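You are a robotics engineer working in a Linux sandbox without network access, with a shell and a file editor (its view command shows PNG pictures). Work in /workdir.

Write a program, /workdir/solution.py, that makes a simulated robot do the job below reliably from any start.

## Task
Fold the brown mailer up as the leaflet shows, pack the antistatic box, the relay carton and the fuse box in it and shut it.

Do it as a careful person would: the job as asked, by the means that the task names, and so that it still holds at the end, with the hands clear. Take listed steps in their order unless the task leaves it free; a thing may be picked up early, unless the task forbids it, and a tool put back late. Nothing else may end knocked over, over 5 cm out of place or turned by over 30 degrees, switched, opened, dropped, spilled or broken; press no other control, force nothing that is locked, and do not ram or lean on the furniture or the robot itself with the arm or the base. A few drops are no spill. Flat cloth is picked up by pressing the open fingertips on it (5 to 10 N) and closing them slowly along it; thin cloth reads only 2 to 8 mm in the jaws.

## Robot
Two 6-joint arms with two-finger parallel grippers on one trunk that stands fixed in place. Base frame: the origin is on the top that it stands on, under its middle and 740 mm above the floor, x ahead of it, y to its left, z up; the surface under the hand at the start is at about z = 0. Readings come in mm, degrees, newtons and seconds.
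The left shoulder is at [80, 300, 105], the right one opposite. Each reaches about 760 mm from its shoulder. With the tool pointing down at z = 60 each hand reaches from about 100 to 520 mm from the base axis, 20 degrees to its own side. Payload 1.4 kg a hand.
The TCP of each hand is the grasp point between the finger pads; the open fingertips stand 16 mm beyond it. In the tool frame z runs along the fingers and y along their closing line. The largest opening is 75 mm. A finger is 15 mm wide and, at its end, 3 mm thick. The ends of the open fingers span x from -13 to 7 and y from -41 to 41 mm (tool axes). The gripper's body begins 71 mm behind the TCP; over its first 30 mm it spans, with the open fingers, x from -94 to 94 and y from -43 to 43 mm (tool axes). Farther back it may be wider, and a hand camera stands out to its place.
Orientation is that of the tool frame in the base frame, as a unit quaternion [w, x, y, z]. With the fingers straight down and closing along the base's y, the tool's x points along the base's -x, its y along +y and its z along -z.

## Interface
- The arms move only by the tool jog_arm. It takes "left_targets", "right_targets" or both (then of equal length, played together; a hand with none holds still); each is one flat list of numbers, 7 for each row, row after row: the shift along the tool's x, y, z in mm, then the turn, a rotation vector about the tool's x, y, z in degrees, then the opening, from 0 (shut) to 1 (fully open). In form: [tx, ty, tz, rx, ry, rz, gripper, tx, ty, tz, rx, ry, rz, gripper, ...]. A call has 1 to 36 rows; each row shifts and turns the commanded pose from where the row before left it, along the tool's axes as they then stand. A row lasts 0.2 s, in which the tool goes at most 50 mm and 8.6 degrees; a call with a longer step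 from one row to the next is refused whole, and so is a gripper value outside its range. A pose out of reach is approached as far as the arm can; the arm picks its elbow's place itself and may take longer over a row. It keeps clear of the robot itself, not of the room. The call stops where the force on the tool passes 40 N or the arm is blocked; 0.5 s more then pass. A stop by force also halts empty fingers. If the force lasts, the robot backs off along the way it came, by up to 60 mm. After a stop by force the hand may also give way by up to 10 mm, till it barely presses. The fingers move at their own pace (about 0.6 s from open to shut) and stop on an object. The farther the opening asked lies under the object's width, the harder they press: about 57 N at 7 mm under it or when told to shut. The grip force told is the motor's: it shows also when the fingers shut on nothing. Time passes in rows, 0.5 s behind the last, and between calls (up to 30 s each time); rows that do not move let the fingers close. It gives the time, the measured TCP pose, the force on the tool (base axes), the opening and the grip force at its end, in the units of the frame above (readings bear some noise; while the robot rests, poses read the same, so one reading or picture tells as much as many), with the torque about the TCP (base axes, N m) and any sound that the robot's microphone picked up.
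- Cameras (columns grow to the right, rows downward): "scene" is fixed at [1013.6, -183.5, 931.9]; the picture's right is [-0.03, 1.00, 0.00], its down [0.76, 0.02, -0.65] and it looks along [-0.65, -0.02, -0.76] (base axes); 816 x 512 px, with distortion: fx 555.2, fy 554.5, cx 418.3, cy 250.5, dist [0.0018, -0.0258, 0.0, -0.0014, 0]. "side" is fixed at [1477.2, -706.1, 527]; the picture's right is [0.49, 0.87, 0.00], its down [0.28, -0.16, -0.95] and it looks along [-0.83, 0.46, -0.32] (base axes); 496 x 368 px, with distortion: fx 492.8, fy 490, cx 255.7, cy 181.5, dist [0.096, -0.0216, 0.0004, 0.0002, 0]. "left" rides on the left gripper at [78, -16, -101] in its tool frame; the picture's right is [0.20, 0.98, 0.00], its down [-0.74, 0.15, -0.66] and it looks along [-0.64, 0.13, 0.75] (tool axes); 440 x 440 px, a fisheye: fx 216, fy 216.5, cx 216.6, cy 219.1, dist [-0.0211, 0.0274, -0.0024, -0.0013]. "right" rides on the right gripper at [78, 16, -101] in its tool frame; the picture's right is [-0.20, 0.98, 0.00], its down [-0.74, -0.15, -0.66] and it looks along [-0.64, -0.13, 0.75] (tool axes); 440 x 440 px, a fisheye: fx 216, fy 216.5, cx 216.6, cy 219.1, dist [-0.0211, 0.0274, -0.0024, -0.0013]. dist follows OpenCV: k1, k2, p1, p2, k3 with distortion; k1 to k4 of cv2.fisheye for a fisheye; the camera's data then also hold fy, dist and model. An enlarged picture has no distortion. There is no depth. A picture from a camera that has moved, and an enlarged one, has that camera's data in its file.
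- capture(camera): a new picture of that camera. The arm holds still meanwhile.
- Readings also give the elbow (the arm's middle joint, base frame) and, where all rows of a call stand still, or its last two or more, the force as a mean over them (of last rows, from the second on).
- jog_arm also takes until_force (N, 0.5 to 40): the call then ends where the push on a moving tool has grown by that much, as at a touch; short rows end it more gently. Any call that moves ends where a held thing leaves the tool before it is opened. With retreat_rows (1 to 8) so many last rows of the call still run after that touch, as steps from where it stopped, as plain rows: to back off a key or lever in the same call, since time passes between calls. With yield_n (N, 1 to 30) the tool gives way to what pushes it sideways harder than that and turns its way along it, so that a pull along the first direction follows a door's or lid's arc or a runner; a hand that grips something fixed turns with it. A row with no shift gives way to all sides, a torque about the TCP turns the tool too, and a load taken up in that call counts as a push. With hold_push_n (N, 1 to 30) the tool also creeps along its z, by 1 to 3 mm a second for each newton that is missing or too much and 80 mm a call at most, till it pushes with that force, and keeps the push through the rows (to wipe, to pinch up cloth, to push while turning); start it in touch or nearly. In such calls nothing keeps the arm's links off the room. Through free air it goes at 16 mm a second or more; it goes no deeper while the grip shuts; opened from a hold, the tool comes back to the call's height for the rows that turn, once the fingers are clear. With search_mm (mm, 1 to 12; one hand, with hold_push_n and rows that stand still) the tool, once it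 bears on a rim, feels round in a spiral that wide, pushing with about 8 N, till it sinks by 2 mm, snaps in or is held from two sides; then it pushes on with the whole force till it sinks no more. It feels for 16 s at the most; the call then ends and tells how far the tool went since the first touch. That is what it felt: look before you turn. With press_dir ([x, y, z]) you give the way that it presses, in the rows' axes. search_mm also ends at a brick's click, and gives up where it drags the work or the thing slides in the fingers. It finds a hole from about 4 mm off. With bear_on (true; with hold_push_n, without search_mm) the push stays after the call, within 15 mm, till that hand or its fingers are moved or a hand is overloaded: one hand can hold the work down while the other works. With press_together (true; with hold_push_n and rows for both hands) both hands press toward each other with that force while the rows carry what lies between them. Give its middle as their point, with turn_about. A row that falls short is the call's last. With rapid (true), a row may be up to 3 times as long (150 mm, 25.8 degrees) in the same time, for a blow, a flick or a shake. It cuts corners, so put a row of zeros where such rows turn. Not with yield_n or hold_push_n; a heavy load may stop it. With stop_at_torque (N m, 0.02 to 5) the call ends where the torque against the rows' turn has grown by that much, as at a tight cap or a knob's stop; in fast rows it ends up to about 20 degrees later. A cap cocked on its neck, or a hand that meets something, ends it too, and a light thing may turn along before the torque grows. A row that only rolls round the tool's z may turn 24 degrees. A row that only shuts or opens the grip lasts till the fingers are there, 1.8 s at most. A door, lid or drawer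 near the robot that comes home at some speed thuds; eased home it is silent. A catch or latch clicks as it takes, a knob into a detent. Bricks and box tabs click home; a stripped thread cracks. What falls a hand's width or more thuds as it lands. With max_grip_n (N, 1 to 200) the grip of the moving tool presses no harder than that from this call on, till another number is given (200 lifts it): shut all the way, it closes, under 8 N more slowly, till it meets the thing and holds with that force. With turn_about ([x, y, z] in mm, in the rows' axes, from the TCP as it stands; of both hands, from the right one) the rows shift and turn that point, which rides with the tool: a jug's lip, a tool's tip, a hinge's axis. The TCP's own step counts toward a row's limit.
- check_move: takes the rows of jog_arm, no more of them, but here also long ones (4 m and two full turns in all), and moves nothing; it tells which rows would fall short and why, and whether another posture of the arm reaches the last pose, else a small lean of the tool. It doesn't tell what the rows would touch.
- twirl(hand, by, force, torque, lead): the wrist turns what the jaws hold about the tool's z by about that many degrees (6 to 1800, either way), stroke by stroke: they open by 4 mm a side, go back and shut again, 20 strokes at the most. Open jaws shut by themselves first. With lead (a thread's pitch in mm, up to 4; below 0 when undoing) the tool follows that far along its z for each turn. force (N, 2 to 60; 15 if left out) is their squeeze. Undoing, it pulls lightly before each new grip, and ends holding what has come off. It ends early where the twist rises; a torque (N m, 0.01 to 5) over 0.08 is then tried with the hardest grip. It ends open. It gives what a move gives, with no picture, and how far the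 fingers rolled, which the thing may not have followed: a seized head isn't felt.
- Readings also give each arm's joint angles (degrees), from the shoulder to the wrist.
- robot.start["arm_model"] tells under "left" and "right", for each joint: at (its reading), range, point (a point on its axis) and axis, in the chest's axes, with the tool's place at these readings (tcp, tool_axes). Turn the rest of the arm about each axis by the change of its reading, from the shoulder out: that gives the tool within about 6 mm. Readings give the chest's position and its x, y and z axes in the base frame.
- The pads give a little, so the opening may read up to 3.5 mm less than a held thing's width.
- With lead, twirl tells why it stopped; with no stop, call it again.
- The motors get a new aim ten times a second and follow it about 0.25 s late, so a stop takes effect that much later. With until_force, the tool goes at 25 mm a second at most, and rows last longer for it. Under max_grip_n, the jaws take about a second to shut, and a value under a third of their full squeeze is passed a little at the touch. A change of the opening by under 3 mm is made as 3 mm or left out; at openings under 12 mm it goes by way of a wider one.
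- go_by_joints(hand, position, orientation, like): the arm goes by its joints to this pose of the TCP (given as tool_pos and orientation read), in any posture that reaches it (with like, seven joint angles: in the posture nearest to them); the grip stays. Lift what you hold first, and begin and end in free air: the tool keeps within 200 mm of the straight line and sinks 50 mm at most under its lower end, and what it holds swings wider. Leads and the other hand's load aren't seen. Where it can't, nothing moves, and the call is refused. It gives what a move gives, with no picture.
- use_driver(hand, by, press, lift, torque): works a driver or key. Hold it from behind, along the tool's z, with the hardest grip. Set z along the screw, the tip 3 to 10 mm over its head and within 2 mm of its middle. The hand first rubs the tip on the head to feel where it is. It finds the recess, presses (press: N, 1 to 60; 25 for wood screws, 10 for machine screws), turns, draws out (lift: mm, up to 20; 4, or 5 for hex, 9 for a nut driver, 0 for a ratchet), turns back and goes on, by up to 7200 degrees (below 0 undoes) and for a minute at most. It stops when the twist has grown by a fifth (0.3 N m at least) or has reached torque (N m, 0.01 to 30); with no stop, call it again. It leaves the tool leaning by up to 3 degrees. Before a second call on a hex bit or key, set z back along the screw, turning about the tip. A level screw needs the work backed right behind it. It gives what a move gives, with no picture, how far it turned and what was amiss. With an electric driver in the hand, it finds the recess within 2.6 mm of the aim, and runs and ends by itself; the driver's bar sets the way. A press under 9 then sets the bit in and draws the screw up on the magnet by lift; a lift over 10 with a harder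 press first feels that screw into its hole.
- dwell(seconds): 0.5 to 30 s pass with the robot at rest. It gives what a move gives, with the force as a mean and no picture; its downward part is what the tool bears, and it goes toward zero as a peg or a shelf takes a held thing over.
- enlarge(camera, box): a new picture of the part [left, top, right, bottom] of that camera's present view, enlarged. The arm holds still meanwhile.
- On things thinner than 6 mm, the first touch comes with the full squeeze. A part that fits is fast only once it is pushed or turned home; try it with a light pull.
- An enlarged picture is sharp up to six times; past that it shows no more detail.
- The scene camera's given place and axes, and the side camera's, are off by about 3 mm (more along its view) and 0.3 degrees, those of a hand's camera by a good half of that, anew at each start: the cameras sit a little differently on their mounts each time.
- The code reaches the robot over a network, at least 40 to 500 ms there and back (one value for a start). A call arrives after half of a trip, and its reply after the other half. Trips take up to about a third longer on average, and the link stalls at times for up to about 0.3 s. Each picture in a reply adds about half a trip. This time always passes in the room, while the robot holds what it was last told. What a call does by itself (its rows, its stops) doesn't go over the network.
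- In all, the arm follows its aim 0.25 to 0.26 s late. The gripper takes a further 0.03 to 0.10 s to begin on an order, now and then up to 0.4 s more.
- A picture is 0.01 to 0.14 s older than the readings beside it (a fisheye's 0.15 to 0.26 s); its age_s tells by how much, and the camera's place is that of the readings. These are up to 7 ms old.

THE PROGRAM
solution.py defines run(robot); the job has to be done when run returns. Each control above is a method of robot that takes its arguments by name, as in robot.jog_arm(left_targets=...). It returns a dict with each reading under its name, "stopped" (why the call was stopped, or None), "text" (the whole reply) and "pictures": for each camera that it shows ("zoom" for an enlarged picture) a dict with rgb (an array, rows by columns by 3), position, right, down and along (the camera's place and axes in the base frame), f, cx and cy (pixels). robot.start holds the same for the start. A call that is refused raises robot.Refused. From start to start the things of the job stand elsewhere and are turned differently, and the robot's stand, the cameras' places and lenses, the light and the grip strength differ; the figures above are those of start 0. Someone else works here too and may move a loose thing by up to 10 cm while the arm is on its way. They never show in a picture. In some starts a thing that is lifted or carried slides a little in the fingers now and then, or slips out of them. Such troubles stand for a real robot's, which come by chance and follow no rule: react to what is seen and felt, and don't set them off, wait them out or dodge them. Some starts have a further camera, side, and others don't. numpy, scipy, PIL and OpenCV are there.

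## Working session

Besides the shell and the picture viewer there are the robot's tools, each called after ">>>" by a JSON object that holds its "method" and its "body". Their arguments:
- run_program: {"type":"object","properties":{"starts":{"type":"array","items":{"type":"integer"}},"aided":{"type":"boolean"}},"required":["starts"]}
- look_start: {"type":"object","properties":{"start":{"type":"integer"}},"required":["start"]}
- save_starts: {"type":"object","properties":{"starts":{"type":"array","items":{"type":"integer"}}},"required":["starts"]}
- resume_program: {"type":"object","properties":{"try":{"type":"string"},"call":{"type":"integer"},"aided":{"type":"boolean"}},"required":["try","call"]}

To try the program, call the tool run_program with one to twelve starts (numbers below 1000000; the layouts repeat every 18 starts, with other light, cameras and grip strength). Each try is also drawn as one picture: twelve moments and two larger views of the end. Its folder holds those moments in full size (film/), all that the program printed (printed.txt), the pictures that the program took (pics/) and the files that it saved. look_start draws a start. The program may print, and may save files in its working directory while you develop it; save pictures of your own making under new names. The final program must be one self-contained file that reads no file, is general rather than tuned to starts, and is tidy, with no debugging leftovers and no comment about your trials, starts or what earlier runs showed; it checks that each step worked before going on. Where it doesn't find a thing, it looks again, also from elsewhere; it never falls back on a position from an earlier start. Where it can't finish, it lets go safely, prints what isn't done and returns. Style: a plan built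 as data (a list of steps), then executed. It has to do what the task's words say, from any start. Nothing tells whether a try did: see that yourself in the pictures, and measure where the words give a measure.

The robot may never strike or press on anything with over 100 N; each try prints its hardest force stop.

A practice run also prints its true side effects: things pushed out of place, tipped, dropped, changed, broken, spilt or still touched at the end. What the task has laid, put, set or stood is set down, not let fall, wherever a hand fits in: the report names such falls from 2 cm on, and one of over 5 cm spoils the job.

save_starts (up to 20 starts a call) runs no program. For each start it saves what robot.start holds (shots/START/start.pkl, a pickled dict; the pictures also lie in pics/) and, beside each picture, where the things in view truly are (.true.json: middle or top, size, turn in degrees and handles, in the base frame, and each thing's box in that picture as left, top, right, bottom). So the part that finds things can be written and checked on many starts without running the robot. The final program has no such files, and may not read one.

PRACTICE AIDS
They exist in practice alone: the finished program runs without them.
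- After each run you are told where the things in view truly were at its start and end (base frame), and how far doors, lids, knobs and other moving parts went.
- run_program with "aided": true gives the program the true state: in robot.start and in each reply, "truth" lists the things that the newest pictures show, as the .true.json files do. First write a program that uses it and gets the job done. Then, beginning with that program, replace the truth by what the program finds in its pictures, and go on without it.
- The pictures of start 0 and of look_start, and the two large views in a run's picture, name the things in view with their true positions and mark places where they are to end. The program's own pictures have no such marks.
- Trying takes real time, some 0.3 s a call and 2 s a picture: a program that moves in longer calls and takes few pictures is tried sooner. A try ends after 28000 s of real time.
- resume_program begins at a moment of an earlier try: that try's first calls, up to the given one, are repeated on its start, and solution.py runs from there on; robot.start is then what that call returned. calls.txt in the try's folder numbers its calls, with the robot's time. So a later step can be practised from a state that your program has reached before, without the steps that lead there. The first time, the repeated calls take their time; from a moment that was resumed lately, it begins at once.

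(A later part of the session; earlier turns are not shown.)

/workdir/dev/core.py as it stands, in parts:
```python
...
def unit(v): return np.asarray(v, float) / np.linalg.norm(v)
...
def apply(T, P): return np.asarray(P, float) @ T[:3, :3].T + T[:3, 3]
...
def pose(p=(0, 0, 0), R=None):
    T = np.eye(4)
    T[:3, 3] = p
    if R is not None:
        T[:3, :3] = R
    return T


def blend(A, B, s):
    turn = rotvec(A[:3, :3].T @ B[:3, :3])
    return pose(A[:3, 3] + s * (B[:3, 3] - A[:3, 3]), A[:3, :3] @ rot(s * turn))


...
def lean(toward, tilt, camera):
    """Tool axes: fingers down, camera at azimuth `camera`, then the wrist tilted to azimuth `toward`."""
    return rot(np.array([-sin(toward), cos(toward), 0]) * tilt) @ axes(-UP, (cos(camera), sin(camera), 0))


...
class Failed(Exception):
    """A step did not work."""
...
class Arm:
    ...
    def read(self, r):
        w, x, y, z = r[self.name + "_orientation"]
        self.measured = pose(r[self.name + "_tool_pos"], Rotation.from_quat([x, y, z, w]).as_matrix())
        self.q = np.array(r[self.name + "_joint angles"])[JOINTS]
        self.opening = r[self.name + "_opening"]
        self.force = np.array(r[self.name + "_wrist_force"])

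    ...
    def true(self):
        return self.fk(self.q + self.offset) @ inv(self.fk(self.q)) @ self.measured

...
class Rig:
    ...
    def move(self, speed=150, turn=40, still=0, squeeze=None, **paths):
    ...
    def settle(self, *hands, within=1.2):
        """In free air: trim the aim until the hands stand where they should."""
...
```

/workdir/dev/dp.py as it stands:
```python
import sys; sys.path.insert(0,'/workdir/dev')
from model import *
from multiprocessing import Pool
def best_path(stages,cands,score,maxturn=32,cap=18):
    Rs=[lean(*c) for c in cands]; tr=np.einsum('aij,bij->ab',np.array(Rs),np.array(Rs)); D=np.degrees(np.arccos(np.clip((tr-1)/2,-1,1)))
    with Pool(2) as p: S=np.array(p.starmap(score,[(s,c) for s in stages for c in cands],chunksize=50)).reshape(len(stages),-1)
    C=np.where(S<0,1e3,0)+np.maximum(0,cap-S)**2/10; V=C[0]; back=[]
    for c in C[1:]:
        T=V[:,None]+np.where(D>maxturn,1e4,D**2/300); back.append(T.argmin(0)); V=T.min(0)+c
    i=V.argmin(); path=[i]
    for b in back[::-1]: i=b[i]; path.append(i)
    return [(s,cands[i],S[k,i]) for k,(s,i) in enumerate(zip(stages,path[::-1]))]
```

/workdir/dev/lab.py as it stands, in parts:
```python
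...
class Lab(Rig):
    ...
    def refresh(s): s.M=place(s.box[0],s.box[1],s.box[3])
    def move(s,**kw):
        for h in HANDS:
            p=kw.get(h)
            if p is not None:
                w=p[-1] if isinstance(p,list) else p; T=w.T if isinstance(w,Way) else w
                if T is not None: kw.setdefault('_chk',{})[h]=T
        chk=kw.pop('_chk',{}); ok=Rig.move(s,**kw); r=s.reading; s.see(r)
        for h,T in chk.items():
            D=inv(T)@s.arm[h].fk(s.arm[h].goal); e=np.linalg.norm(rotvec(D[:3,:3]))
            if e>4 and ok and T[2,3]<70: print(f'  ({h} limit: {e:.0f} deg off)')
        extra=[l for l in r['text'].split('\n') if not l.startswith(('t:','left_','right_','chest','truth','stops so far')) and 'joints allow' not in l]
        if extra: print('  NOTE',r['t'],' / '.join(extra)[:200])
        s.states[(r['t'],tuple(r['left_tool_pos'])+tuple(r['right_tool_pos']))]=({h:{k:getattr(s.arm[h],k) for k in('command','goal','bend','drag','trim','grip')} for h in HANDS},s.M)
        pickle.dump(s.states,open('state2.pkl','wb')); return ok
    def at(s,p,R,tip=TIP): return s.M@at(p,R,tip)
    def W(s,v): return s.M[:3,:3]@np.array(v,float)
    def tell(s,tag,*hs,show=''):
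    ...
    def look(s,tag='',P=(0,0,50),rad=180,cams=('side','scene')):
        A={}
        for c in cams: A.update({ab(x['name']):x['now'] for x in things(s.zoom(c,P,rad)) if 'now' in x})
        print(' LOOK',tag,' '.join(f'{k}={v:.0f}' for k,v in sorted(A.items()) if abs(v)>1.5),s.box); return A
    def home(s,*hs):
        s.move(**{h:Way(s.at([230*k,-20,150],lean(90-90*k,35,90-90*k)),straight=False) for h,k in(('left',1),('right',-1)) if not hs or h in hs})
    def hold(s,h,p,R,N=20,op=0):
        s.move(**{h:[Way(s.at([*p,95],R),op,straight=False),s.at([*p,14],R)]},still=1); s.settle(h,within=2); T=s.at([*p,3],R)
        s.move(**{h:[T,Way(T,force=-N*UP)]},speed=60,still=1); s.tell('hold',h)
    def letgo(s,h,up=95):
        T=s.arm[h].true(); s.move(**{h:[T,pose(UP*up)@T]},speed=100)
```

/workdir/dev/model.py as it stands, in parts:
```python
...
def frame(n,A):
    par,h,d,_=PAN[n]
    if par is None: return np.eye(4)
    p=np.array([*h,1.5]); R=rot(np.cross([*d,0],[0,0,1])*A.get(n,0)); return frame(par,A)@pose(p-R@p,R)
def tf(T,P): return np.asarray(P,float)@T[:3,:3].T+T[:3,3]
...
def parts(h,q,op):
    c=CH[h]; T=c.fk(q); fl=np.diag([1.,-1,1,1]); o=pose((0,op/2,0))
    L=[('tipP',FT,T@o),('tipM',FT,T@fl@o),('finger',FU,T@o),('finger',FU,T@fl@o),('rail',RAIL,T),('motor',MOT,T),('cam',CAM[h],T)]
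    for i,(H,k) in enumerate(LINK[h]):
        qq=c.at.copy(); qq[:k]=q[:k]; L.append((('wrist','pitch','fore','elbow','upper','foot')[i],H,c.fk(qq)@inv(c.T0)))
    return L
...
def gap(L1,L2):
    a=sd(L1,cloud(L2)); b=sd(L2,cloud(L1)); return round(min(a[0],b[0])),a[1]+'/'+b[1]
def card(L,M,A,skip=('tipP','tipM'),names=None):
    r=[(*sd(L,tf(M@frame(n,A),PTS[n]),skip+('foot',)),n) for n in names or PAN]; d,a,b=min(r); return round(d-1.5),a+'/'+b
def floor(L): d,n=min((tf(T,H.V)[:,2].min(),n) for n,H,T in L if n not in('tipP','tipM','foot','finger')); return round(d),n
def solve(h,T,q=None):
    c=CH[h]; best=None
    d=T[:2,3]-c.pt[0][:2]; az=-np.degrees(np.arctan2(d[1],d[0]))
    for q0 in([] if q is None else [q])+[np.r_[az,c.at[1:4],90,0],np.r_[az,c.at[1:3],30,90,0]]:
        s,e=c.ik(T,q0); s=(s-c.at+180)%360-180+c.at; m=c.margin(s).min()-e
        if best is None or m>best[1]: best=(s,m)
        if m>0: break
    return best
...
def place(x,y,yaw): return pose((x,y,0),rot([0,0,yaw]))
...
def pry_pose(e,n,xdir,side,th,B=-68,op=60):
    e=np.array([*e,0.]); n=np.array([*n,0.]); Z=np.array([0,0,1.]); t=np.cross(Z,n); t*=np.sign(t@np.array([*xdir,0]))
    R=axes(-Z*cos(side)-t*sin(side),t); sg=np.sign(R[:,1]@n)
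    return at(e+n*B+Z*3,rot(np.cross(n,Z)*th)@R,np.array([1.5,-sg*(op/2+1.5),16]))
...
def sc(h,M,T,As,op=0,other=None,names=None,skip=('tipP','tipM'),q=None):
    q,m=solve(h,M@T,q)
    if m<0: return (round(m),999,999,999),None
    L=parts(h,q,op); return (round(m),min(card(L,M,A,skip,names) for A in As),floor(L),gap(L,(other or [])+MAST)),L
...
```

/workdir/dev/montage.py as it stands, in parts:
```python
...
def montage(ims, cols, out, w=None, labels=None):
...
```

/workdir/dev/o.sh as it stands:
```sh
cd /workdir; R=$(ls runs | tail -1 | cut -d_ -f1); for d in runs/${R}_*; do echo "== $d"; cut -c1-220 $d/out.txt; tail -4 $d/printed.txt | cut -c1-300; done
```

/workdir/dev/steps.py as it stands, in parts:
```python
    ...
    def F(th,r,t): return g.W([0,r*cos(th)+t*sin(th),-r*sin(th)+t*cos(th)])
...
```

```bash
cd /workdir; cat >> dev/steps.py <<'E'
SIDE={'left':1,'right':-1}; OTHER={'left':'right','right':'left'}
def ml(s,az,t,xa): return lean(az,t,xa) if s>0 else lean(180-az,t,180-xa)
def key(x,keys): return [np.interp(x,list(keys),[v[i] for v in keys.values()]) for i in range(len(next(iter(keys.values()))))]
def ear(g,h,f,wall,e0=-40,top=145):
    s=SIDE[h]; n=('f' if f<0 else 'b')+'ear'+('+' if s>0 else '-'); tag=('R' if s>0 else 'L')+('FE' if f<0 else 'BE')
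    keys={-40:(55,46,-25,26),-20:(40,52,-30,24),0:(15,58,-30,24),20:(0,55,-20,26),45:(-12,50,-10,32),135:(-15,50,-10,32)} if f>0 else {-60:(0,15,110,36),0:(0,25,120,36),135:(15,35,135,36)}
    def Wy(e,rho=46,back=5,N=0,up=0,**kw):
        az,t,xa,z=key(e,keys); F=frame(n,{'front':wall,'back':wall,n:e})
        return Way(g.at(apply(F,[s*(105+rho),f*(66.6+z),-back])+UP*up,ml(s,az,t,xa)),force=g.W(F[:3,2])*N,**kw)
    if f>0: g.move(**{h:[Wy(e0,115,10,up=45,grip=0,straight=False),Wy(e0,85,16),Wy(e0,46,14)]},speed=100)
    else: g.move(**{h:[Wy(e0,46,14,up=70,grip=0,straight=False),Wy(e0,46,14)]},speed=100)
    g.tell('behind',h,show=tag+' RLW LLW')
    for es in((-25,-10,5),(20,35,50),(70,90,110),(125,top)):
        g.move(**{h:[Wy(e,N=1.5) for e in es]},speed=60); g.tell(f'{tag} {es[-1]}',h,show=tag+' RLW LLW FW BW')
    g.move(**{h:[Wy(120),Wy(90),Wy(60,back=8),Wy(50,75,12,up=15)]},speed=100); g.tell('out',h,show=tag)
def side(g,h,Y=-6):
    s=SIDE[h]; k='R' if s>0 else 'L'; show=' '.join(k+x for x in('OW','WT','IW','FE','BE'))+' FW BW'
    def Wy(x,z,t,op=0,F=(0,0),**kw):
        tip=np.array([1.5,-s*(op/2+1.5),16]); return Way(g.at([s*x,Y,z],ml(s,0,t,90),tip),op,g.W([s*F[0],0,F[1]]),tip,**kw)
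    def tell(tag):
        a=g.arm[h]; p=apply(inv(g.M),a.tip(np.array([1.5,-s*(a.opening/2+1.5),16]))); g.tell(f'{tag} B={p[[0,2]]}',h,show=show)
    g.move(**{h:[Wy(265,60,58,straight=False),Wy(262,7,58)]},still=1); g.settle(h); tell('by')
    g.move(**{h:[Wy(250,4,58),Wy(220,5,58,F=(-1.5,-1))]},speed=50); tell('in')
    for a in(15,30,45,60,75,88):
        g.move(**{h:Wy(108+110*cos(a),1.5+110*sin(a),np.interp(a,(45,90),(58,35)),F=np.array([-sin(a),cos(a)])*1.5)},speed=60); tell(f'up {a}')
    g.look()
    for p,op in((20,20),(45,40),(70,42),(90,42)):
        g.move(**{h:Wy(105-40*sin(p)+3*cos(p),69.5+40*cos(p)+3*sin(p),np.interp(p,(0,90),(35,20)),op,np.array([-cos(p),-sin(p)])*3.5)},speed=50); tell(f'over {p}')
    g.look()
    for z,x,t,op in((58,66,15,42),(45,68,8,40),(34,72,3,36)):
        g.move(**{h:Wy(x,z,t,op,(-1,-4.5))},speed=40); tell(f'down {z}')
    g.look()
    for op in(24,12,0):
        g.move(**{h:Wy(108-op if op else 102,32,0,op,(0,-2))},speed=40,still=3,squeeze=25); tell(f'shut {op}')
    g.look()
E
cat > solution.py <<'E'
import sys; sys.path.insert(0,'/workdir/dev')
from steps import *
def run(robot):
    g=Lab(robot); g.refresh()
    g.letgo('left'); g.home(); g.refresh()
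    g.hold('right',(-50,0),lean(180,25,180),op=50)
    ear(g,'left',1,82); g.look(); ear(g,'left',-1,92); g.home('left'); g.look()
    side(g,'left')
E
```

```text
(no output)
```

>>> {"method": "resume_program", "body": {"try": "022_start0", "call": 161, "aided": true}}

```text
start 0: the program ran to its end; ended at 294 s after 50 calls; force stops 0; side effects: spares mailer is still touched; picture: runs/023_start0/film.png
truly, at the start (base frame, mm): brown mailer middle [294.0, -70.0, 2.0], turned 100.0 degrees; antistatic box middle [561.0, -452.0, 9.0], turned -44.0 degrees; brown mailer inside top [290.0, -71.0, 3.0], turned 100.0 degrees; relay carton middle [516.0, -112.0, 9.0], turned 39.0 degrees; fuse box middle [452.0, -293.0, 9.0], turned -65.0 degrees; brown mailer left inner wall middle [331.0, -283.0, 2.0], turned to 0.0 degrees (shut 90.0, open 0.0); brown mailer left wall top middle [325.0, -247.0, 2.0], turned to 0.0 degrees (shut 90.0, open 0.0); brown mailer left front ear middle [415.0, -186.0, 2.0], turned to -0.0 degrees (shut 90.0, open 0.0); brown mailer left outer wall middle [318.0, -210.0, 2.0], turned to 0.0 degrees (shut 90.0, open 0.0); brown mailer left back ear middle [219.0, -220.0, 2.0], turned to 0.0 degrees (shut 90.0, open 0.0); brown mailer right inner wall middle [257.0, 144.0, 2.0], turned to 0.0 degrees (shut 90.0, open 0.0); brown mailer right front ear middle [368.0, 80.0, 2.0], turned to -0.0 degrees (shut 90.0, open 0.0); brown mailer right wall top middle [263.0, 107.0, 2.0], turned to 0.0 degrees (shut 90.0, open 0.0); brown mailer front wall middle [393.0, -53.0, 2.0], turned to 0.0 degrees (shut 90.0, open 0.0); brown mailer right outer wall middle [269.0, 71.0, 2.0], turned to 0.0 degrees (shut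 90.0, open 0.0); brown mailer left lid wing middle [117.0, -225.0, 2.0], turned to 0.0 degrees (shut 90.0, open 0.0)
truly, at the end (base frame, mm): brown mailer middle [282.0, -97.0, 2.0], turned 88.0 degrees; antistatic box middle [561.0, -452.0, 9.0], turned -44.0 degrees; brown mailer inside top [278.0, -97.0, 3.0], turned 88.0 degrees; relay carton middle [574.0, -108.0, 9.0], turned 40.0 degrees; fuse box middle [503.0, -290.0, 9.0], turned -81.0 degrees; brown mailer right wall top middle [287.0, 83.0, 2.0], turned to 1.2 degrees (shut 90.0, open 0.0); brown mailer right outer wall middle [286.0, 46.0, 2.0], turned to 0.0 degrees (shut 90.0, open 0.0); brown mailer right inner wall middle [288.0, 119.0, 10.0], turned to 13.1 degrees (shut 90.0, open 0.0); brown mailer right back ear middle [222.0, 40.0, 34.0], turned to 4.6 degrees (shut 90.0, open 0.0); brown mailer back wall middle [216.0, -95.0, 36.0], turned to 90.1 degrees (shut 90.0, open 0.0); brown mailer front wall middle [348.0, -99.0, 35.0], turned to 91.6 degrees (shut 90.0, open 0.0); brown mailer left outer wall middle [278.0, -239.0, 2.0], turned to 0.3 degrees (shut 90.0, open 0.0); brown mailer right front ear middle [371.0, 28.0, 35.0], turned to -40.7 degrees (shut 90.0, open 0.0); brown mailer left back ear middle [194.0, -223.0, 34.0], turned to -37.0 degrees (shut 90.0, open 0.0); brown mailer left front ear middle [364.0, -227.0, 35.0], turned to -40.7 degrees (shut 90.0, open 0.0); brown mailer left wall top middle [277.0, -277.0, 2.0], turned to -0.7 degrees (shut 90.0, open 0.0)
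truly, parts that move: brown mailer left inner wall turns from 90 (shut) to 0 (open) degrees: 0 at the start, 0 to 13.4 on the way, 13.4 at the end; brown mailer left wall top turns from 90 (shut) to 0 (open) degrees: 0 at the start, -0.7 to 0 on the way, -0.7 at the end; brown mailer left front ear turns from 90 (shut) to 0 (open) degrees: -0 at the start, -77.3 to 0.8 on the way, -40.7 at the end; brown mailer left outer wall turns from 90 (shut) to 0 (open) degrees: 0 at the start, 0 to 0.3 on the way, 0.3 at the end; brown mailer left back ear turns from 90 (shut) to 0 (open) degrees: 0 at the start, -37 to 0 on the way, -37 at the end; brown mailer right inner wall turns from 90 (shut) to 0 (open) degrees: 0 at the start, 0 to 13.1 on the way, 13.1 at the end; brown mailer right front ear turns from 90 (shut) to 0 (open) degrees: -0 at the start, -77.3 to 0.4 on the way, -40.7 at the end; brown mailer right wall top turns from 90 (shut) to 0 (open) degrees: 0 at the start, -0.7 to 1.9 on the way, 1.2 at the end
```

```bash
cd /workdir; sh dev/o.sh
```

```text
== runs/023_start0
hold t=234 | r (-55,3,0) e(-5,3,-3) P(0.0,-0.2,-20.2) o50 |  box(0,0,2) 0
  NOTE 238.1 left hand out of reach, approached as far as the arm can: row 15 (row 15: the arm would meet the robot's body; short by 5.0 mm and 3.0 degrees)
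behind t=238 | l (196,126,74) e(0,-0,-0) P(0.0,0.0,0.0) | RBE=-37 RLW=-20 box(0,0,2) 1
  NOTE 238.9 left hand out of reach, approached as far as the arm can: row 1 (row 1: the arm would meet the robot's body; short by 11.0 mm and 5.0 degrees)
RBE 5 t=239 | l (196,126,74) e(0,-0,-0) P(0.0,0.0,0.0) | RBE=-37 RLW=-20 FW=92 BW=82 box(0,0,2) 1
RBE 50 t=242 | l (153,35,42) e(13,-5,5) P(-12.7,-0.7,-11.0) | RBE=18 RLW=-4 FW=92 BW=98 box(-12,-4,2) -1
RBE 110 t=244 | l (126,33,41) e(31,6,2) P(-18.9,0.1,-15.9) | RBE=19 RLW=-4 FW=92 BW=98 box(-39,-2,2) -3
RBE 145 t=245 | l (103,39,43) e(32,-0,5) P(-21.5,1.8,-19.3) | RBE=19 RLW=-4 FW=92 BW=97 box(-62,3,2) -3
out t=248 | l (161,26,50) e(-2,3,-5) P(3.9,-0.0,5.0) | RBE=5 box(-62,3,2) -3
 LOOK  BW=91 FW=92 LBE=-37 LFE=-41 RBE=5 RIW=13 RLW=-4 (283.0, -98.0, 2.0, 88.0, 0)
behind t=252 | l (126,-102,34) e(-4,5,-5) P(1.7,-0.3,3.0) | RFE=-41 box(-62,3,2) -3
RFE 5 t=255 | l (149,-53,30) e(-2,15,-7) P(2.8,-0.6,4.2) | RFE=-41 FW=92 BW=91 box(-62,3,2) -3
RFE 50 t=256 | l (134,-24,31) e(-5,11,-5) P(3.4,-0.6,4.3) | RFE=-41 FW=92 BW=91 box(-62,3,2) -3
RFE 110 t=258 | l (89,-18,34) e(-7,2,-2) P(4.8,-0.0,4.2) | RFE=-41 FW=92 BW=91 box(-62,4,2) -3
RFE 145 t=259 | l (64,-38,37) e(-7,-4,1) P(4.1,0.2,3.4) | RFE=-41 FW=92 BW=91 box(-62,4,2) -3
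out t=261 | l (159,-13,46) e(-4,3,-5) P(4.1,-0.0,4.9) | RFE=-41 box(-62,4,2) -3
 LOOK  BW=91 FW=92 L=-21 LBE=-37 LFE=-41 LIW=13 RIW=13 (282.0, -98.0, 2.0, 88.0, 0)
by B=[261.2   5.9] t=272 | l (262,-5,5) e(-1,1,-1) P(6.2,-0.7,5.2) | RWT=1 RIW=13 FW=92 BW=91 box(-61,4,2) -3
in B=[219.4   4.9] t=274 | l (220,-4,4) e(-1,2,-0) P(5.0,-0.6,3.8) | ROW=0 RWT=1 RIW=13 FW=92 BW=91 box(-61,4,2) -3
up 15 B=[211.3  36.7] t=275 | l (212,-6,35) e(-3,-0,7) P(5.5,0.1,3.7) | ROW=0 RWT=1 RIW=13 FW=92 BW=91 box(-61,4,2) -3
up 30 B=[200.7  62.7] t=276 | l (201,-5,61) e(-3,1,6) P(5.5,0.0,3.9) | ROW=0 RWT=1 RIW=13 FW=92 BW=91 box(-61,4,2) -3
up 45 B=[182.9  85.6] t=278 | l (184,-4,84) e(-3,2,6) P(5.8,-0.5,3.7) | ROW=0 RWT=1 RIW=13 RBE=5 FW=92 BW=91 box(-61,4,2) -3
up 60 B=[159.3 103.6] t=279 | l (160,-5,102) e(-4,1,7) P(4.8,-0.3,3.2) | ROW=0 RWT=1 RIW=13 RBE=5 FW=92 BW=91 box(-61,4,2) -3
up 75 B=[132.3 114.1] t=280 | l (133,-4,113) e(-4,2,6) P(4.6,-0.3,3.7) | ROW=0 RWT=1 RIW=13 RBE=5 FW=92 BW=91 box(-61,4,2) -3
up 88 B=[107.7 117.6] t=281 | l (109,-4,117) e(-4,2,6) P(3.2,-0.4,3.4) | ROW=0 RWT=1 RIW=13 RBE=5 FW=92 BW=91 box(-61,4,2) -3
 LOOK  BW=91 FW=92 LBE=-37 LFE=-41 RBE=5 RIW=13 RLW=-4 (282.0, -97.0, 2.0, 88.0, 0)
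over 20 B=[ 87.9 114.5] t=282 | l (97,-5,108) e(-6,1,6) P(2.3,-0.7,2.5) o20 | ROW=0 RWT=1 RIW=13 RBE=5 FW=92 BW=91 box(-61,4,2) -3
over 45 B=[76.8 99.7] t=284 | l (96,-5,90) e(-2,1,-0) P(2.1,-0.5,3.1) o40 | ROW=0 RWT=1 RIW=13 RFE=-41 RBE=5 FW=92 BW=91 box(-61,4,2) -3
over 70 B=[71.1 81. ] t=284 | l (92,-4,72) e(3,2,-5) P(1.9,-0.4,3.3) o43 | ROW=0 RWT=1 RIW=13 RFE=-41 RBE=5 FW=92 BW=91 box(-61,4,2) -3
over 90 B=[72.8 65.5] t=286 | l (95,-3,58) e(8,3,-6) P(1.7,-0.4,2.9) o43 | ROW=0 RWT=1 RIW=13 RFE=-41 RBE=5 FW=92 BW=91 box(-61,4,2) -3
 LOOK  BW=91 FW=92 LBE=-37 LFE=-41 RBE=5 RFE=-41 RIW=13 RLW=-4 (282.0, -97.0, 2.0, 88.0, 0)
down 58 B=[70.4 51.2] t=287 | l (93,-3,46) e(5,3,-6) P(1.4,-0.5,3.0) o43 | ROW=0 RWT=1 RIW=13 RFE=-41 RBE=5 FW=92 BW=91 box(-61,4,2) -3
down 45 B=[69.9 39.6] t=288 | l (91,-5,37) e(2,1,-5) P(1.1,-0.5,2.6) o39 | ROW=0 RWT=1 RIW=13 RFE=-41 RBE=5 FW=92 BW=91 box(-61,4,2) -3
down 34 B=[72.  28.9] t=289 | l (91,-6,28) e(-1,0,-5) P(0.8,-0.5,2.8) o35 | ROW=0 RWT=1 RIW=13 RFE=-41 RBE=5 FW=92 BW=91 box(-61,4,2) -3
 LOOK  BW=91 FW=92 LBE=-37 LFE=-41 RBE=5 RFE=-41 RIW=13 (282.0, -97.0, 2.0, 88.0, 0)
shut 24 B=[84.3 32.1] t=291 | l (98,-5,32) e(0,1,0) P(0.7,-0.6,2.4) o24 | ROW=0 RWT=1 RIW=13 RFE=-41 RBE=5 FW=92 BW=91 box(-61,4,2) -3
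shut 12 B=[99.4 28.9] t=292 | l (107,-2,29) e(3,4,-3) P(0.5,-1.0,4.2) o12 | ROW=0 RWT=1 RIW=13 RFE=-41 RBE=5 FW=92 BW=90 box(-61,4,2) -3
shut 0 B=[105.8  29.2] t=294 | l (107,-3,29) e(4,3,-3) P(0.4,-0.9,3.8) | ROW=0 RWT=1 RIW=13 RFE=-41 RBE=5 FW=92 BW=90 box(-61,4,2) -3
 LOOK  BW=90 FW=92 LBE=-37 LFE=-41 RBE=5 RFE=-41 RIW=13 (282.0, -97.0, 2.0, 88.0, 0)
```

```bash
cd /workdir; cat >> dev/model.py <<'E'
def own(L): return gap([x for x in L if x[0] in('finger','rail','motor','cam','wrist','pitch')],[x for x in L if x[0] in('upper','foot')])
E
python3 - <<'E'
s=open('/workdir/dev/lab.py').read()
s=s.replace("pickle.dump(s.states,open('state2.pkl','wb')); return ok","pickle.dump(s.states,open('state2.pkl','wb'))\n        if not ok: raise Failed(r['stopped'] or 'reach')\n        return ok")
s+='''
def guarded(f):
    def run(robot):
        g=Lab(robot)
        try: f(g)
        except Failed as e: print('FAILED',e); g.look()
    return run
'''
open('/workdir/dev/lab.py','w').write(s)
E
cat > /tmp/t.py <<'E'
import sys; sys.path.insert(0,'/workdir/dev')
from model import *
A={'back':82,'lid':-14,'bear+':-40,'fear+':-41,'fear-':-41,'inner+':13,'inner-':13,'front':92}
M=place(285,-36,91); r,L=sc('left',M,at([196,126,74],lean(55,46,-25)),[A]); print('fail pose',r,own(L),solve('left',M@at([196,126,74],lean(55,46,-25)))[0])
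for x in(285,310,335):
  for y in(-40,40):
    M=place(x,y,90); o=[]
    for rho,b,k in((46,14,(55,46,-25)),(80,16,(55,46,-25)),(46,14,(45,40,-20)),(80,16,(45,40,-20))):
        p=tf(frame('bear+',A),[105+rho,66.6+26,-b]); r,L=sc('left',M,at(p,lean(*k)),[A],skip=()); o.append((r[0],r[1],L and own(L)))
    print(x,y,*o)
  M=place(x,-40,90); B=dict(A,front=10,**{'fear+':0,'fear-':0})
  print('   scoop',[(az,sc('right',M,at([-28,-153,3],lean(az,45,185)),[B])[0][0]) for az in(210,200,190,180)],'pry',[(X,[sc('right',M,pry_pose((X,-134),(0,-1),(-1,0),0,t),[B],60,names=['lid','tuck','wing-'])[0][:2] for t in(-3,30,40)]) for X in(-60,-85)])
E
python3 /tmp/t.py
```

```text
fail pose (24, (43, 'rail/wing+'), (84, 'upper'), (62, 'rail/mast')) (-15, 'cam/foot') [107.1 -42.5 151.4  54.4 133.5 -13.6]
285 -40 (19, (6, 'tipP/bear+'), (23, 'cam/foot')) (17, (16, 'tipP/bear+'), (-3, 'cam/foot')) (19, (3, 'tipP/bear+'), (28, 'cam/foot')) (16, (17, 'tipP/bear+'), (0, 'cam/foot'))
285 40 (9, (6, 'tipP/bear+'), (-11, 'cam/foot')) (10, (16, 'tipP/bear+'), (-40, 'cam/foot')) (11, (3, 'tipP/bear+'), (-1, 'cam/foot')) (11, (17, 'tipP/bear+'), (-30, 'cam/foot'))
   scoop [(210, 7), (200, 24), (190, 40), (180, 46)] pry [(-60, [(24, (41, 'upper/wing-')), (58, (45, 'finger/lid')), (49, (22, 'pitch/tuck'))]), (-85, [(26, (50, 'upper/wing-')), (53, (45, 'finger/lid')), (44, (20, 'pitch/tuck'))])]
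310 -40 (17, (6, 'tipP/bear+'), (45, 'cam/foot')) (14, (16, 'tipP/bear+'), (13, 'cam/foot')) (19, (3, 'tipP/bear+'), (48, 'cam/upper')) (15, (17, 'tipP/bear+'), (19, 'cam/foot'))
310 40 (7, (6, 'tipP/bear+'), (8, 'wrist/foot')) (7, (16, 'tipP/bear+'), (-19, 'wrist/foot')) (10, (3, 'tipP/bear+'), (16, 'wrist/foot')) (9, (17, 'tipP/bear+'), (-9, 'wrist/foot'))
   scoop [(210, -3), (200, 18), (190, 35), (180, 46)] pry [(-60, [(21, (35, 'elbow/tuck')), (61, (45, 'finger/lid')), (53, (20, 'pitch/tuck'))]), (-85, [(23, (43, 'elbow/tuck')), (57, (45, 'finger/lid')), (48, (19, 'pitch/tuck'))])]
335 -40 (16, (6, 'tipP/bear+'), (54, 'cam/foot')) (13, (16, 'tipP/bear+'), (34, 'cam/foot')) (20, (3, 'tipP/bear+'), (65, 'cam/upper')) (15, (17, 'tipP/bear+'), (40, 'cam/upper'))
335 40 (6, (6, 'tipP/bear+'), (8, 'wrist/foot')) (5, (16, 'tipP/bear+'), (-14, 'wrist/foot')) (11, (3, 'tipP/bear+'), (22, 'wrist/foot')) (9, (17, 'tipP/bear+'), (2, 'wrist/foot'))
   scoop [(210, -15), (200, 10), (190, 30), (180, 46)] pry [(-60, [(17, (23, 'elbow/tuck')), (60, (45, 'finger/lid')), (57, (18, 'pitch/tuck'))]), (-85, [(19, (33, 'elbow/tuck')), (62, (44, 'pitch/tuck')), (52, (16, 'pitch/tuck'))])]
```

```bash
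cd /workdir; cat >> dev/steps.py <<'E'
def slide(g,M1,pts,N=9):
    R={h:g.M[:3,:3]@ml(SIDE[h],0,20,0) for h in HANDS}; M0=g.M
    T=lambda h,M,z=3,d=0:at(apply(M,[*pts[h],z])+d,R[h])
    g.move(**{h:[Way(T(h,M0,100),0,straight=False),T(h,M0,15)] for h in HANDS},still=1)
    g.move(**{h:[T(h,M0),Way(T(h,M0),force=-N*UP)] for h in HANDS},speed=50,still=1)
    off={h:(g.arm[h].tip()-apply(M0,[*pts[h],3]))*[1,1,0] for h in HANDS}
    u={h:unit(apply(M1,[*pts[h],0])-apply(M0,[*pts[h],0])) for h in HANDS}
    g.move(**{h:[Way(T(h,blend(M0,M1,s),3,off[h]),force=0.35*N*u[h]-N*UP) for s in(0.02,.25,.5,.75,1)] for h in HANDS},speed=60,still=1)
    d={h:0 for h in HANDS}
    for i in range(3):
        e={h:(apply(M1,[*pts[h],3])+off[h]-g.arm[h].tip())*[1,1,0] for h in HANDS}; g.tell('slide',*HANDS)
        if max(np.linalg.norm(e[h]) for h in HANDS)<4: break
        d={h:d[h]+e[h] for h in HANDS}; g.move(**{h:Way(T(h,M1,3,off[h]+d[h]),force=0.35*N*u[h]-N*UP) for h in HANDS},speed=40,still=1)
    cur={h:g.arm[h].true() for h in HANDS}
    g.move(**{h:[Way(cur[h],force=-N*UP),cur[h],pose([0,0,90])@cur[h]] for h in HANDS},speed=80); g.refresh(); print('slid',g.box)
E
python3 - <<'E'
s=open('/workdir/dev/steps.py').read()
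s=s.replace("keys={-40:(55,46,-25,26),-20:(40,52,-30,24),","keys={-40:(45,42,-20,26),-20:(35,50,-25,24),")
s=s.replace("[Wy(e0,115,10,up=45,grip=0,straight=False),Wy(e0,85,16),Wy(e0,46,14)]","[Wy(e0+20,100,0,up=50,grip=0,straight=False),Wy(e0,78,10),Wy(e0,46,14)]")
open('/workdir/dev/steps.py','w').write(s)
E
cat > solution.py <<'E'
import sys; sys.path.insert(0,'/workdir/dev')
from steps import *
@guarded
def run(g):
    g.refresh()
    g.letgo('left'); g.home(); g.refresh()
    slide(g,place(325,-35,90),{'left':(145,0),'right':(-145,0)}); g.home('left')
    g.hold('right',(-50,0),lean(180,25,180),op=50)
    ear(g,'left',1,82); g.look(); ear(g,'left',-1,92); g.home('left'); A=g.look()
    if A['RFE']<50: return
    side(g,'left')
E
```

```text
(no output)
```

>>> {"method": "resume_program", "body": {"try": "022_start0", "call": 161, "aided": true}}

```text
start 0: the program crashed; ended at 275 s after 26 calls; force stops 0; side effects: spares mailer is still touched; picture: runs/024_start0/film.png
truly, at the start (base frame, mm): brown mailer middle [294.0, -70.0, 2.0], turned 100.0 degrees; antistatic box middle [561.0, -452.0, 9.0], turned -44.0 degrees; brown mailer inside top [290.0, -71.0, 3.0], turned 100.0 degrees; relay carton middle [516.0, -112.0, 9.0], turned 39.0 degrees; fuse box middle [452.0, -293.0, 9.0], turned -65.0 degrees; brown mailer left inner wall middle [331.0, -283.0, 2.0], turned to 0.0 degrees (shut 90.0, open 0.0); brown mailer left wall top middle [325.0, -247.0, 2.0], turned to 0.0 degrees (shut 90.0, open 0.0); brown mailer left front ear middle [415.0, -186.0, 2.0], turned to -0.0 degrees (shut 90.0, open 0.0); brown mailer left outer wall middle [318.0, -210.0, 2.0], turned to 0.0 degrees (shut 90.0, open 0.0); brown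 mailer left back ear middle [219.0, -220.0, 2.0], turned to 0.0 degrees (shut 90.0, open 0.0); brown mailer right inner wall middle [257.0, 144.0, 2.0], turned to 0.0 degrees (shut 90.0, open 0.0); brown mailer right front ear middle [368.0, 80.0, 2.0], turned to -0.0 degrees (shut 90.0, open 0.0); brown mailer right wall top middle [263.0, 107.0, 2.0], turned to 0.0 degrees (shut 90.0, open 0.0); brown mailer front wall middle [393.0, -53.0, 2.0], turned to 0.0 degrees (shut 90.0, open 0.0); brown mailer right outer wall middle [269.0, 71.0, 2.0], turned to 0.0 degrees (shut 90.0, open 0.0); brown mailer left lid wing middle [117.0, -225.0, 2.0], turned to 0.0 degrees (shut 90.0, open 0.0)
truly, at the end (base frame, mm): brown mailer middle [324.0, -50.0, 2.0], turned 87.0 degrees; antistatic box middle [561.0, -452.0, 9.0], turned -44.0 degrees; brown mailer inside top [320.0, -50.0, 3.0], turned 87.0 degrees; relay carton middle [574.0, -108.0, 9.0], turned 40.0 degrees; fuse box middle [503.0, -290.0, 9.0], turned -81.0 degrees; brown mailer back wall middle [259.0, -47.0, 36.0], turned to 93.2 degrees (shut 90.0, open 0.0); brown mailer left outer wall middle [317.0, -192.0, 2.0], turned to 0.7 degrees (shut 90.0, open 0.0); brown mailer front wall middle [389.0, -53.0, 35.0], turned to 91.2 degrees (shut 90.0, open 0.0); brown mailer left back ear middle [235.0, -175.0, 35.0], turned to -36.9 degrees (shut 90.0, open 0.0); brown mailer left front ear middle [403.0, -182.0, 35.0], turned to -40.7 degrees (shut 90.0, open 0.0); brown mailer left wall top middle [316.0, -230.0, 2.0], turned to 0.1 degrees (shut 90.0, open 0.0); brown mailer lid middle [250.0, -47.0, 133.0], turned to -13.0 degrees (shut 90.0, open 0.0); brown mailer left lid wing middle [244.0, -169.0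, 135.0], turned to 0.1 degrees (shut 90.0, open 0.0); brown mailer right lid wing middle [275.0, 64.0, 138.0], turned to 53.2 degrees (shut 90.0, open 0.0); brown mailer left inner wall middle [314.0, -266.0, 11.0], turned to 13.4 degrees (shut 90.0, open 0.0); brown mailer right inner wall middle [333.0, 165.0, 10.0], turned to 13.1 degrees (shut 90.0, open 0.0)
truly, parts that move: brown mailer left inner wall turns from 90 (shut) to 0 (open) degrees: 0 at the start, 0 to 13.4 on the way, 13.4 at the end; brown mailer left wall top turns from 90 (shut) to 0 (open) degrees: 0 at the start, -0.7 to 0.1 on the way, 0.1 at the end; brown mailer left front ear turns from 90 (shut) to 0 (open) degrees: -0 at the start, -40.8 to -0 on the way, -40.7 at the end; brown mailer left outer wall turns from 90 (shut) to 0 (open) degrees: 0 at the start, 0 to 0.7 on the way, 0.7 at the end; brown mailer left back ear turns from 90 (shut) to 0 (open) degrees: 0 at the start, -36.9 to 0 on the way, -36.9 at the end; brown mailer right inner wall turns from 90 (shut) to 0 (open) degrees: 0 at the start, 0 to 13.1 on the way, 13.1 at the end; brown mailer right front ear turns from 90 (shut) to 0 (open) degrees: -0 at the start, -40.8 to -0 on the way, -40.7 at the end; brown mailer right wall top turns from 90 (shut) to 0 (open) degrees: 0 at the start, -0.7 to 1.3 on the way, 1.3 at the end
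Traceback (most recent call last):
  File "/workdir/dev/lab.py", line 78, in run
    try: f(g)
         ~^^^
  File "solution.py", line 10, in run
    if A['RFE']<50: return
       ~^^^^^^^
KeyError: 'RFE'
```

```bash
cd /workdir; sh dev/o.sh
```

```text
== runs/024_start0
slide t=235 | l (149,-37,1) e(2,3,-2) P(0.2,-3.7,-8.3) | r (-151,-33,1) e(-2,2,-2) P(-0.4,-3.3,-8.2) |  box(-1,-31,2) 0
slid (316.0, -36.0, 2.0, 91.0, 0)
hold t=244 | r (-54,3,-0) e(-4,3,-3) P(-0.2,-0.2,-19.9) o50 |  box(-0,0,2) 0
behind t=248 | l (128,111,27) e(-2,-0,5) P(-4.0,-6.3,-7.1) | RBE=-37 RLW=5 box(-0,0,2) 0
RBE 5 t=250 | l (151,65,34) e(-1,-7,9) P(-5.4,-4.0,-4.8) | RBE=12 RLW=5 FW=91 BW=82 box(-0,0,2) 0
RBE 50 t=252 | l (147,50,36) e(7,10,-1) P(-3.7,-3.1,-1.9) | RBE=17 RLW=41 FW=91 BW=100 box(-0,0,2) 0
RBE 110 t=254 | l (118,46,36) e(23,20,-4) P(-9.8,-2.3,-6.4) | RBE=20 RLW=75 FW=91 BW=100 box(-8,-7,2) -3
RBE 145 t=255 | l (97,56,34) e(25,16,-3) P(-10.4,-1.2,-8.2) | RBE=20 RLW=97 FW=91 BW=100 box(-14,-6,2) -3
out t=257 | l (165,20,58) e(1,-2,3) P(-0.6,-0.6,-1.2) | RBE=5 box(-14,-8,2) -4
 LOOK  BW=94 FW=91 LBE=-37 LFE=-41 RBE=5 RIW=13 RLW=49 (324.0, -50.0, 2.0, 87.0, 0)
behind t=262 | l (132,-108,40) e(1,-2,1) P(0.2,-0.2,-0.2) | RFE=-41 box(-14,-8,2) -4
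RFE 5 t=264 | l (154,-59,36) e(3,8,-1) P(0.2,-0.3,0.5) | RFE=-41 FW=91 BW=94 box(-14,-8,2) -4
RFE 50 t=266 | l (137,-30,38) e(-2,5,1) P(0.3,-0.6,0.2) | RFE=-41 RLW=49 FW=91 BW=94 box(-14,-8,2) -4
RFE 110 t=267 | l (93,-25,42) e(-3,-5,6) P(-0.6,-0.7,-1.1) | RFE=-41 RLW=75 FW=91 BW=94 box(-14,-8,2) -4
RFE 145 t=269 | l (76,-40,44) e(5,-6,7) P(-4.1,-2.1,-4.2) | RFE=-41 RLW=104 FW=91 BW=97 box(-14,-8,2) -4
out t=271 | l (165,-18,51) e(2,-1,0) P(0.4,-0.1,0.0) | RFE=-41 box(-14,-8,2) -4
 LOOK  BW=93 FW=91 L=-13 LBE=-37 LFE=-41 LIW=13 RIW=13 RLW=53 (324.0, -50.0, 2.0, 87.0, 0)
  File "solution.py", line 10, in run
    if A['RFE']<50: return
       ~^^^^^^^
KeyError: 'RFE'
```

```bash
cd /workdir; ls runs/024_start0/film runs/024_start0/pics | head -30; python3 - <<'E'
import cv2,glob,numpy as np
f=sorted(glob.glob('runs/024_start0/film/*.png')); print([ (x[-11:],cv2.imread(x).shape) for x in f])
E
cat dev/montage.py
```

```text
runs/024_start0/film:
00_220s.png
01_220s.png
02_233s.png
03_233s.png
04_233s.png
05_248s.png
06_248s.png
07_262s.png
08_262s.png
09_262s.png
10_275s.png
11_275s.png

runs/024_start0/pics:
216_zoom.json
216_zoom.png
217_zoom.json
217_zoom.png
226_zoom.json
226_zoom.png
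227_zoom.json
227_zoom.png
[('00_220s.png', (400, 640, 3)), ('01_220s.png', (400, 640, 3)), ('02_233s.png', (400, 640, 3)), ('03_233s.png', (400, 640, 3)), ('04_233s.png', (400, 640, 3)), ('05_248s.png', (400, 640, 3)), ('06_248s.png', (400, 640, 3)), ('07_262s.png', (400, 640, 3)), ('08_262s.png', (400, 640, 3)), ('09_262s.png', (400, 640, 3)), ('10_275s.png', (400, 640, 3)), ('11_275s.png', (400, 640, 3))]
import sys, cv2, numpy as np
def montage(ims, cols, out, w=None, labels=None):
    L=[]
    for i,im in enumerate(ims):
        if isinstance(im,str): im=cv2.imread(im)
        if w: im=cv2.resize(im,(w,int(im.shape[0]*w/im.shape[1])),interpolation=cv2.INTER_AREA if w<im.shape[1] else cv2.INTER_CUBIC)
        im=im.copy()
        if labels: cv2.putText(im,str(labels[i]),(4,18),0,0.6,(0,0,0),4); cv2.putText(im,str(labels[i]),(4,18),0,0.6,(0,255,255),1)
        L.append(im)
    H=max(i.shape[0] for i in L); W=max(i.shape[1] for i in L)
    rows=(len(L)+cols-1)//cols
    M=np.zeros((rows*H,cols*W,3),np.uint8)
    for i,im in enumerate(L): M[i//cols*H:i//cols*H+im.shape[0], i%cols*W:i%cols*W+im.shape[1]]=im
    cv2.imwrite(out,M)
```

```bash
cd /workdir; python3 - <<'E'
import sys; sys.path.insert(0,'dev')
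from montage import *
R='runs/024_start0/'
montage([R+'film/05_248s.png',R+'pics/226_zoom.png'],2,'out/m1.png',w=600)
E
```

```text
(no output)
```

View /workdir/out/m1.png

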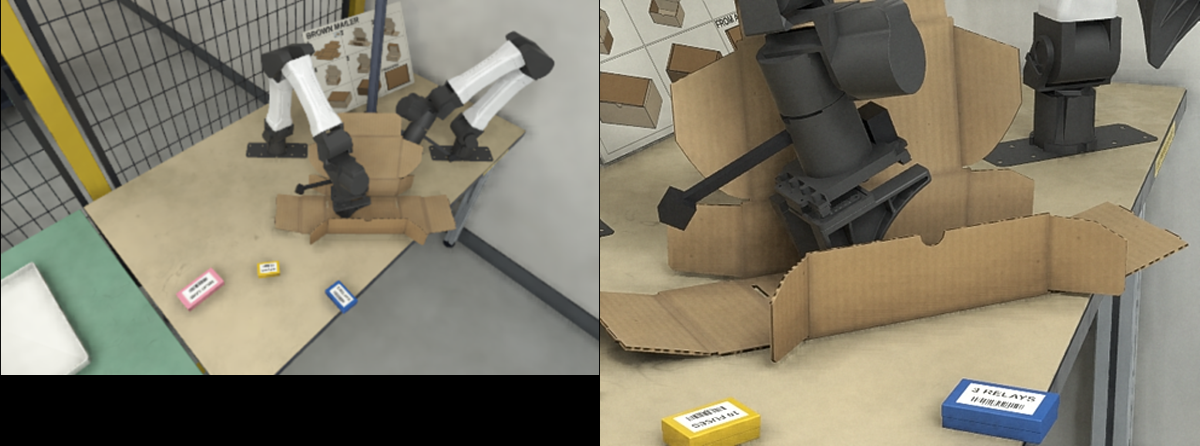

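```bash
cd /workdir; cat > /tmp/t.py <<'E'
import sys; sys.path.insert(0,'/workdir/dev')
from dp import *
def score(s,c):
    e,x,y=s; n='bear+'; B={'back':82 if e<-30 else 92,'lid':-18,'fear+':-41,'inner+':13,'front':92,n:e}; p=tf(frame(n,B),[105+48,66.6+36,-10 if e<-30 else -4])
    M=place(x,y,90); T=M@at(p,lean(*c)); q,m=solve('left',T)
    if m<2: return -9
    L=parts('left',q,0); f=floor(L)[0]
    if f<5: return -9
    k=card(L,M,B,('tipP','tipM') if e>-30 else (),[n])[0]
    w=min(m*3,f+8,99 if k>=1 else -1 if e<-30 else 20+2*k,card(L,M,B,(),['lid','wing+','back','fear+'])[0])
    return min(w,own(L)[0]) if w>0 else w
c=[(az,t,az+xa) for az in range(-15,76,15) for t in(35,45,55) for xa in range(-120,181,20)]
for x,y in((330,35),(360,35),(360,-35),(390,35)):
  print(x,y,[(s[0],c,int(v)) for s,c,v in best_path([(e,x,y) for e in(-40,-20,0,20,50,90,135)],c,score,cap=25)],flush=True)
E
time python3 /tmp/t.py
```

```text
330 35 [(-40, (75, 45, -25), 21), (-20, (45, 45, -15), 16), (0, (15, 55, -25), 4), (20, (0, 55, -20), 3), (50, (-15, 55, -15), 14), (90, (-15, 55, 5), 30), (135, (-15, 55, 5), 15)]
360 35 [(-40, (60, 45, -20), 19), (-20, (30, 55, -30), 20), (0, (15, 55, -25), 4), (20, (0, 55, -20), 3), (50, (-15, 55, -15), 14), (90, (-15, 55, 5), 30), (135, (-15, 55, 5), 15)]
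360 -35 [(-40, (60, 55, -20), 29), (-20, (30, 55, -30), 23), (0, (15, 55, -45), 19), (20, (0, 55, -40), 5), (50, (-15, 55, -35), 8), (90, (-15, 55, -15), 22), (135, (-15, 55, 5), 15)]
390 35 [(-40, (60, 45, -20), 19), (-20, (30, 55, -30), 24), (0, (15, 55, -25), 4), (20, (0, 55, -20), 3), (50, (-15, 55, -15), 13), (90, (-15, 55, 5), 30), (135, (-15, 55, 5), 15)]
real	0m37.035s
user	1m11.438s
sys	0m0.262s
```

```bash
cd /workdir; cat > /tmp/t.py <<'E'
import sys; sys.path.insert(0,'/workdir/dev')
from dp import *
PATH=[(178,126,82),(138,126,82),(143,100,88),(148,75,92),(143,50,92),(125,32,92),(100,26,92),(72,42,85)]
def score(s,c):
    (X,Y,b),x=s; w=99
    for y in(35,-35):
        B={'back':b,'lid':-16,'fear+':-41,'inner+':13,'front':92}
        M=place(x,y,90); T=M@at([X,Y,36],lean(*c)); q,m=solve('left',T)
        if m<2: return -9
        L=parts('left',q,0); f=floor(L)[0]
        if f<5: return -9
        w=min(w,m*3,f+8,own(L)[0]+5)
    n=c[2]-c[0]
    return min(w,card(L,M,B,(),['lid','wing+','back','fear+','inner+'])[0],99 if Y<90 else 40-max(0,n-c[0])*.35)
c=[(az,t,az+xa) for az in range(-30,16,15) for t in(50,56,62) for xa in range(-90,91,15)]
for x in(300,330):
  print(x,[(c,int(v)) for s,c,v in best_path([(p,x) for p in PATH],c,score,cap=25)],flush=True)
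E
time python3 /tmp/t.py
```

```text
300 [((-15, 62, 15), 22), ((-30, 62, 30), 2), ((-15, 56, 45), 13), ((-30, 56, 30), 23), ((-30, 50, 15), 27), ((-30, 50, 15), 26), ((-30, 50, 15), 18), ((-30, 50, 0), 17)]
330 [((0, 56, 30), 22), ((-15, 62, 45), 9), ((0, 62, 60), 18), ((0, 56, 75), 24), ((-15, 56, 75), 23), ((0, 56, 90), 26), ((0, 56, 75), 24), ((0, 62, 75), 15)]
real	0m15.137s
user	0m27.869s
sys	0m0.201s
```

```bash
cd /workdir; python3 - <<'E'
s=open('/workdir/dev/steps.py').read()
s=s.replace("keys={-40:(45,42,-20,26),-20:(35,50,-25,24),0:(15,58,-30,24),20:(0,55,-20,26),45:(-12,50,-10,32),135:(-15,50,-10,32)}","keys={-40:(-3,60,28,36),0:(-5,60,40,34),45:(-5,56,65,32),135:(-8,56,65,32)}")
s=s.replace("[Wy(e0+20,100,0,up=50,grip=0,straight=False),Wy(e0,78,10),Wy(e0,46,14)]","[Wy(-15,100,0,up=40,grip=0,straight=False),Wy(e0+4,92,0),Wy(e0,62,22)]")
s=s.replace("for es in((-25,-10,5),","if f>0: g.move(**{h:[Wy(e0,52,12,N=1),Wy(e0+10,49,7,N=1.5)]},speed=60); g.tell('hook',h,show=tag+' RLW LLW')\n    for es in((-20,-10,5),")
open('/workdir/dev/steps.py','w').write(s)
E
sed -i "s/if A\['RFE'\]<50/if g.A['RFE']<50 or g.A['RBE']<50/" solution.py; awk '$2>236 && $2<249' runs/024_start0/calls.txt
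cat > solution.py <<'E'
import sys; sys.path.insert(0,'/workdir/dev')
from steps import *
@guarded
def run(g):
    ear(g,'left',1,82); g.look(); ear(g,'left',-1,92); g.home('left'); A=g.look()
    if g.A['RFE']<50 or g.A['RBE']<50: return
    side(g,'left')
E
```

```text
167 237.9 s jog_arm
168 239.3 s jog_arm
169 241.6 s jog_arm
170 243.8 s jog_arm
171 248.0 s jog_arm
```

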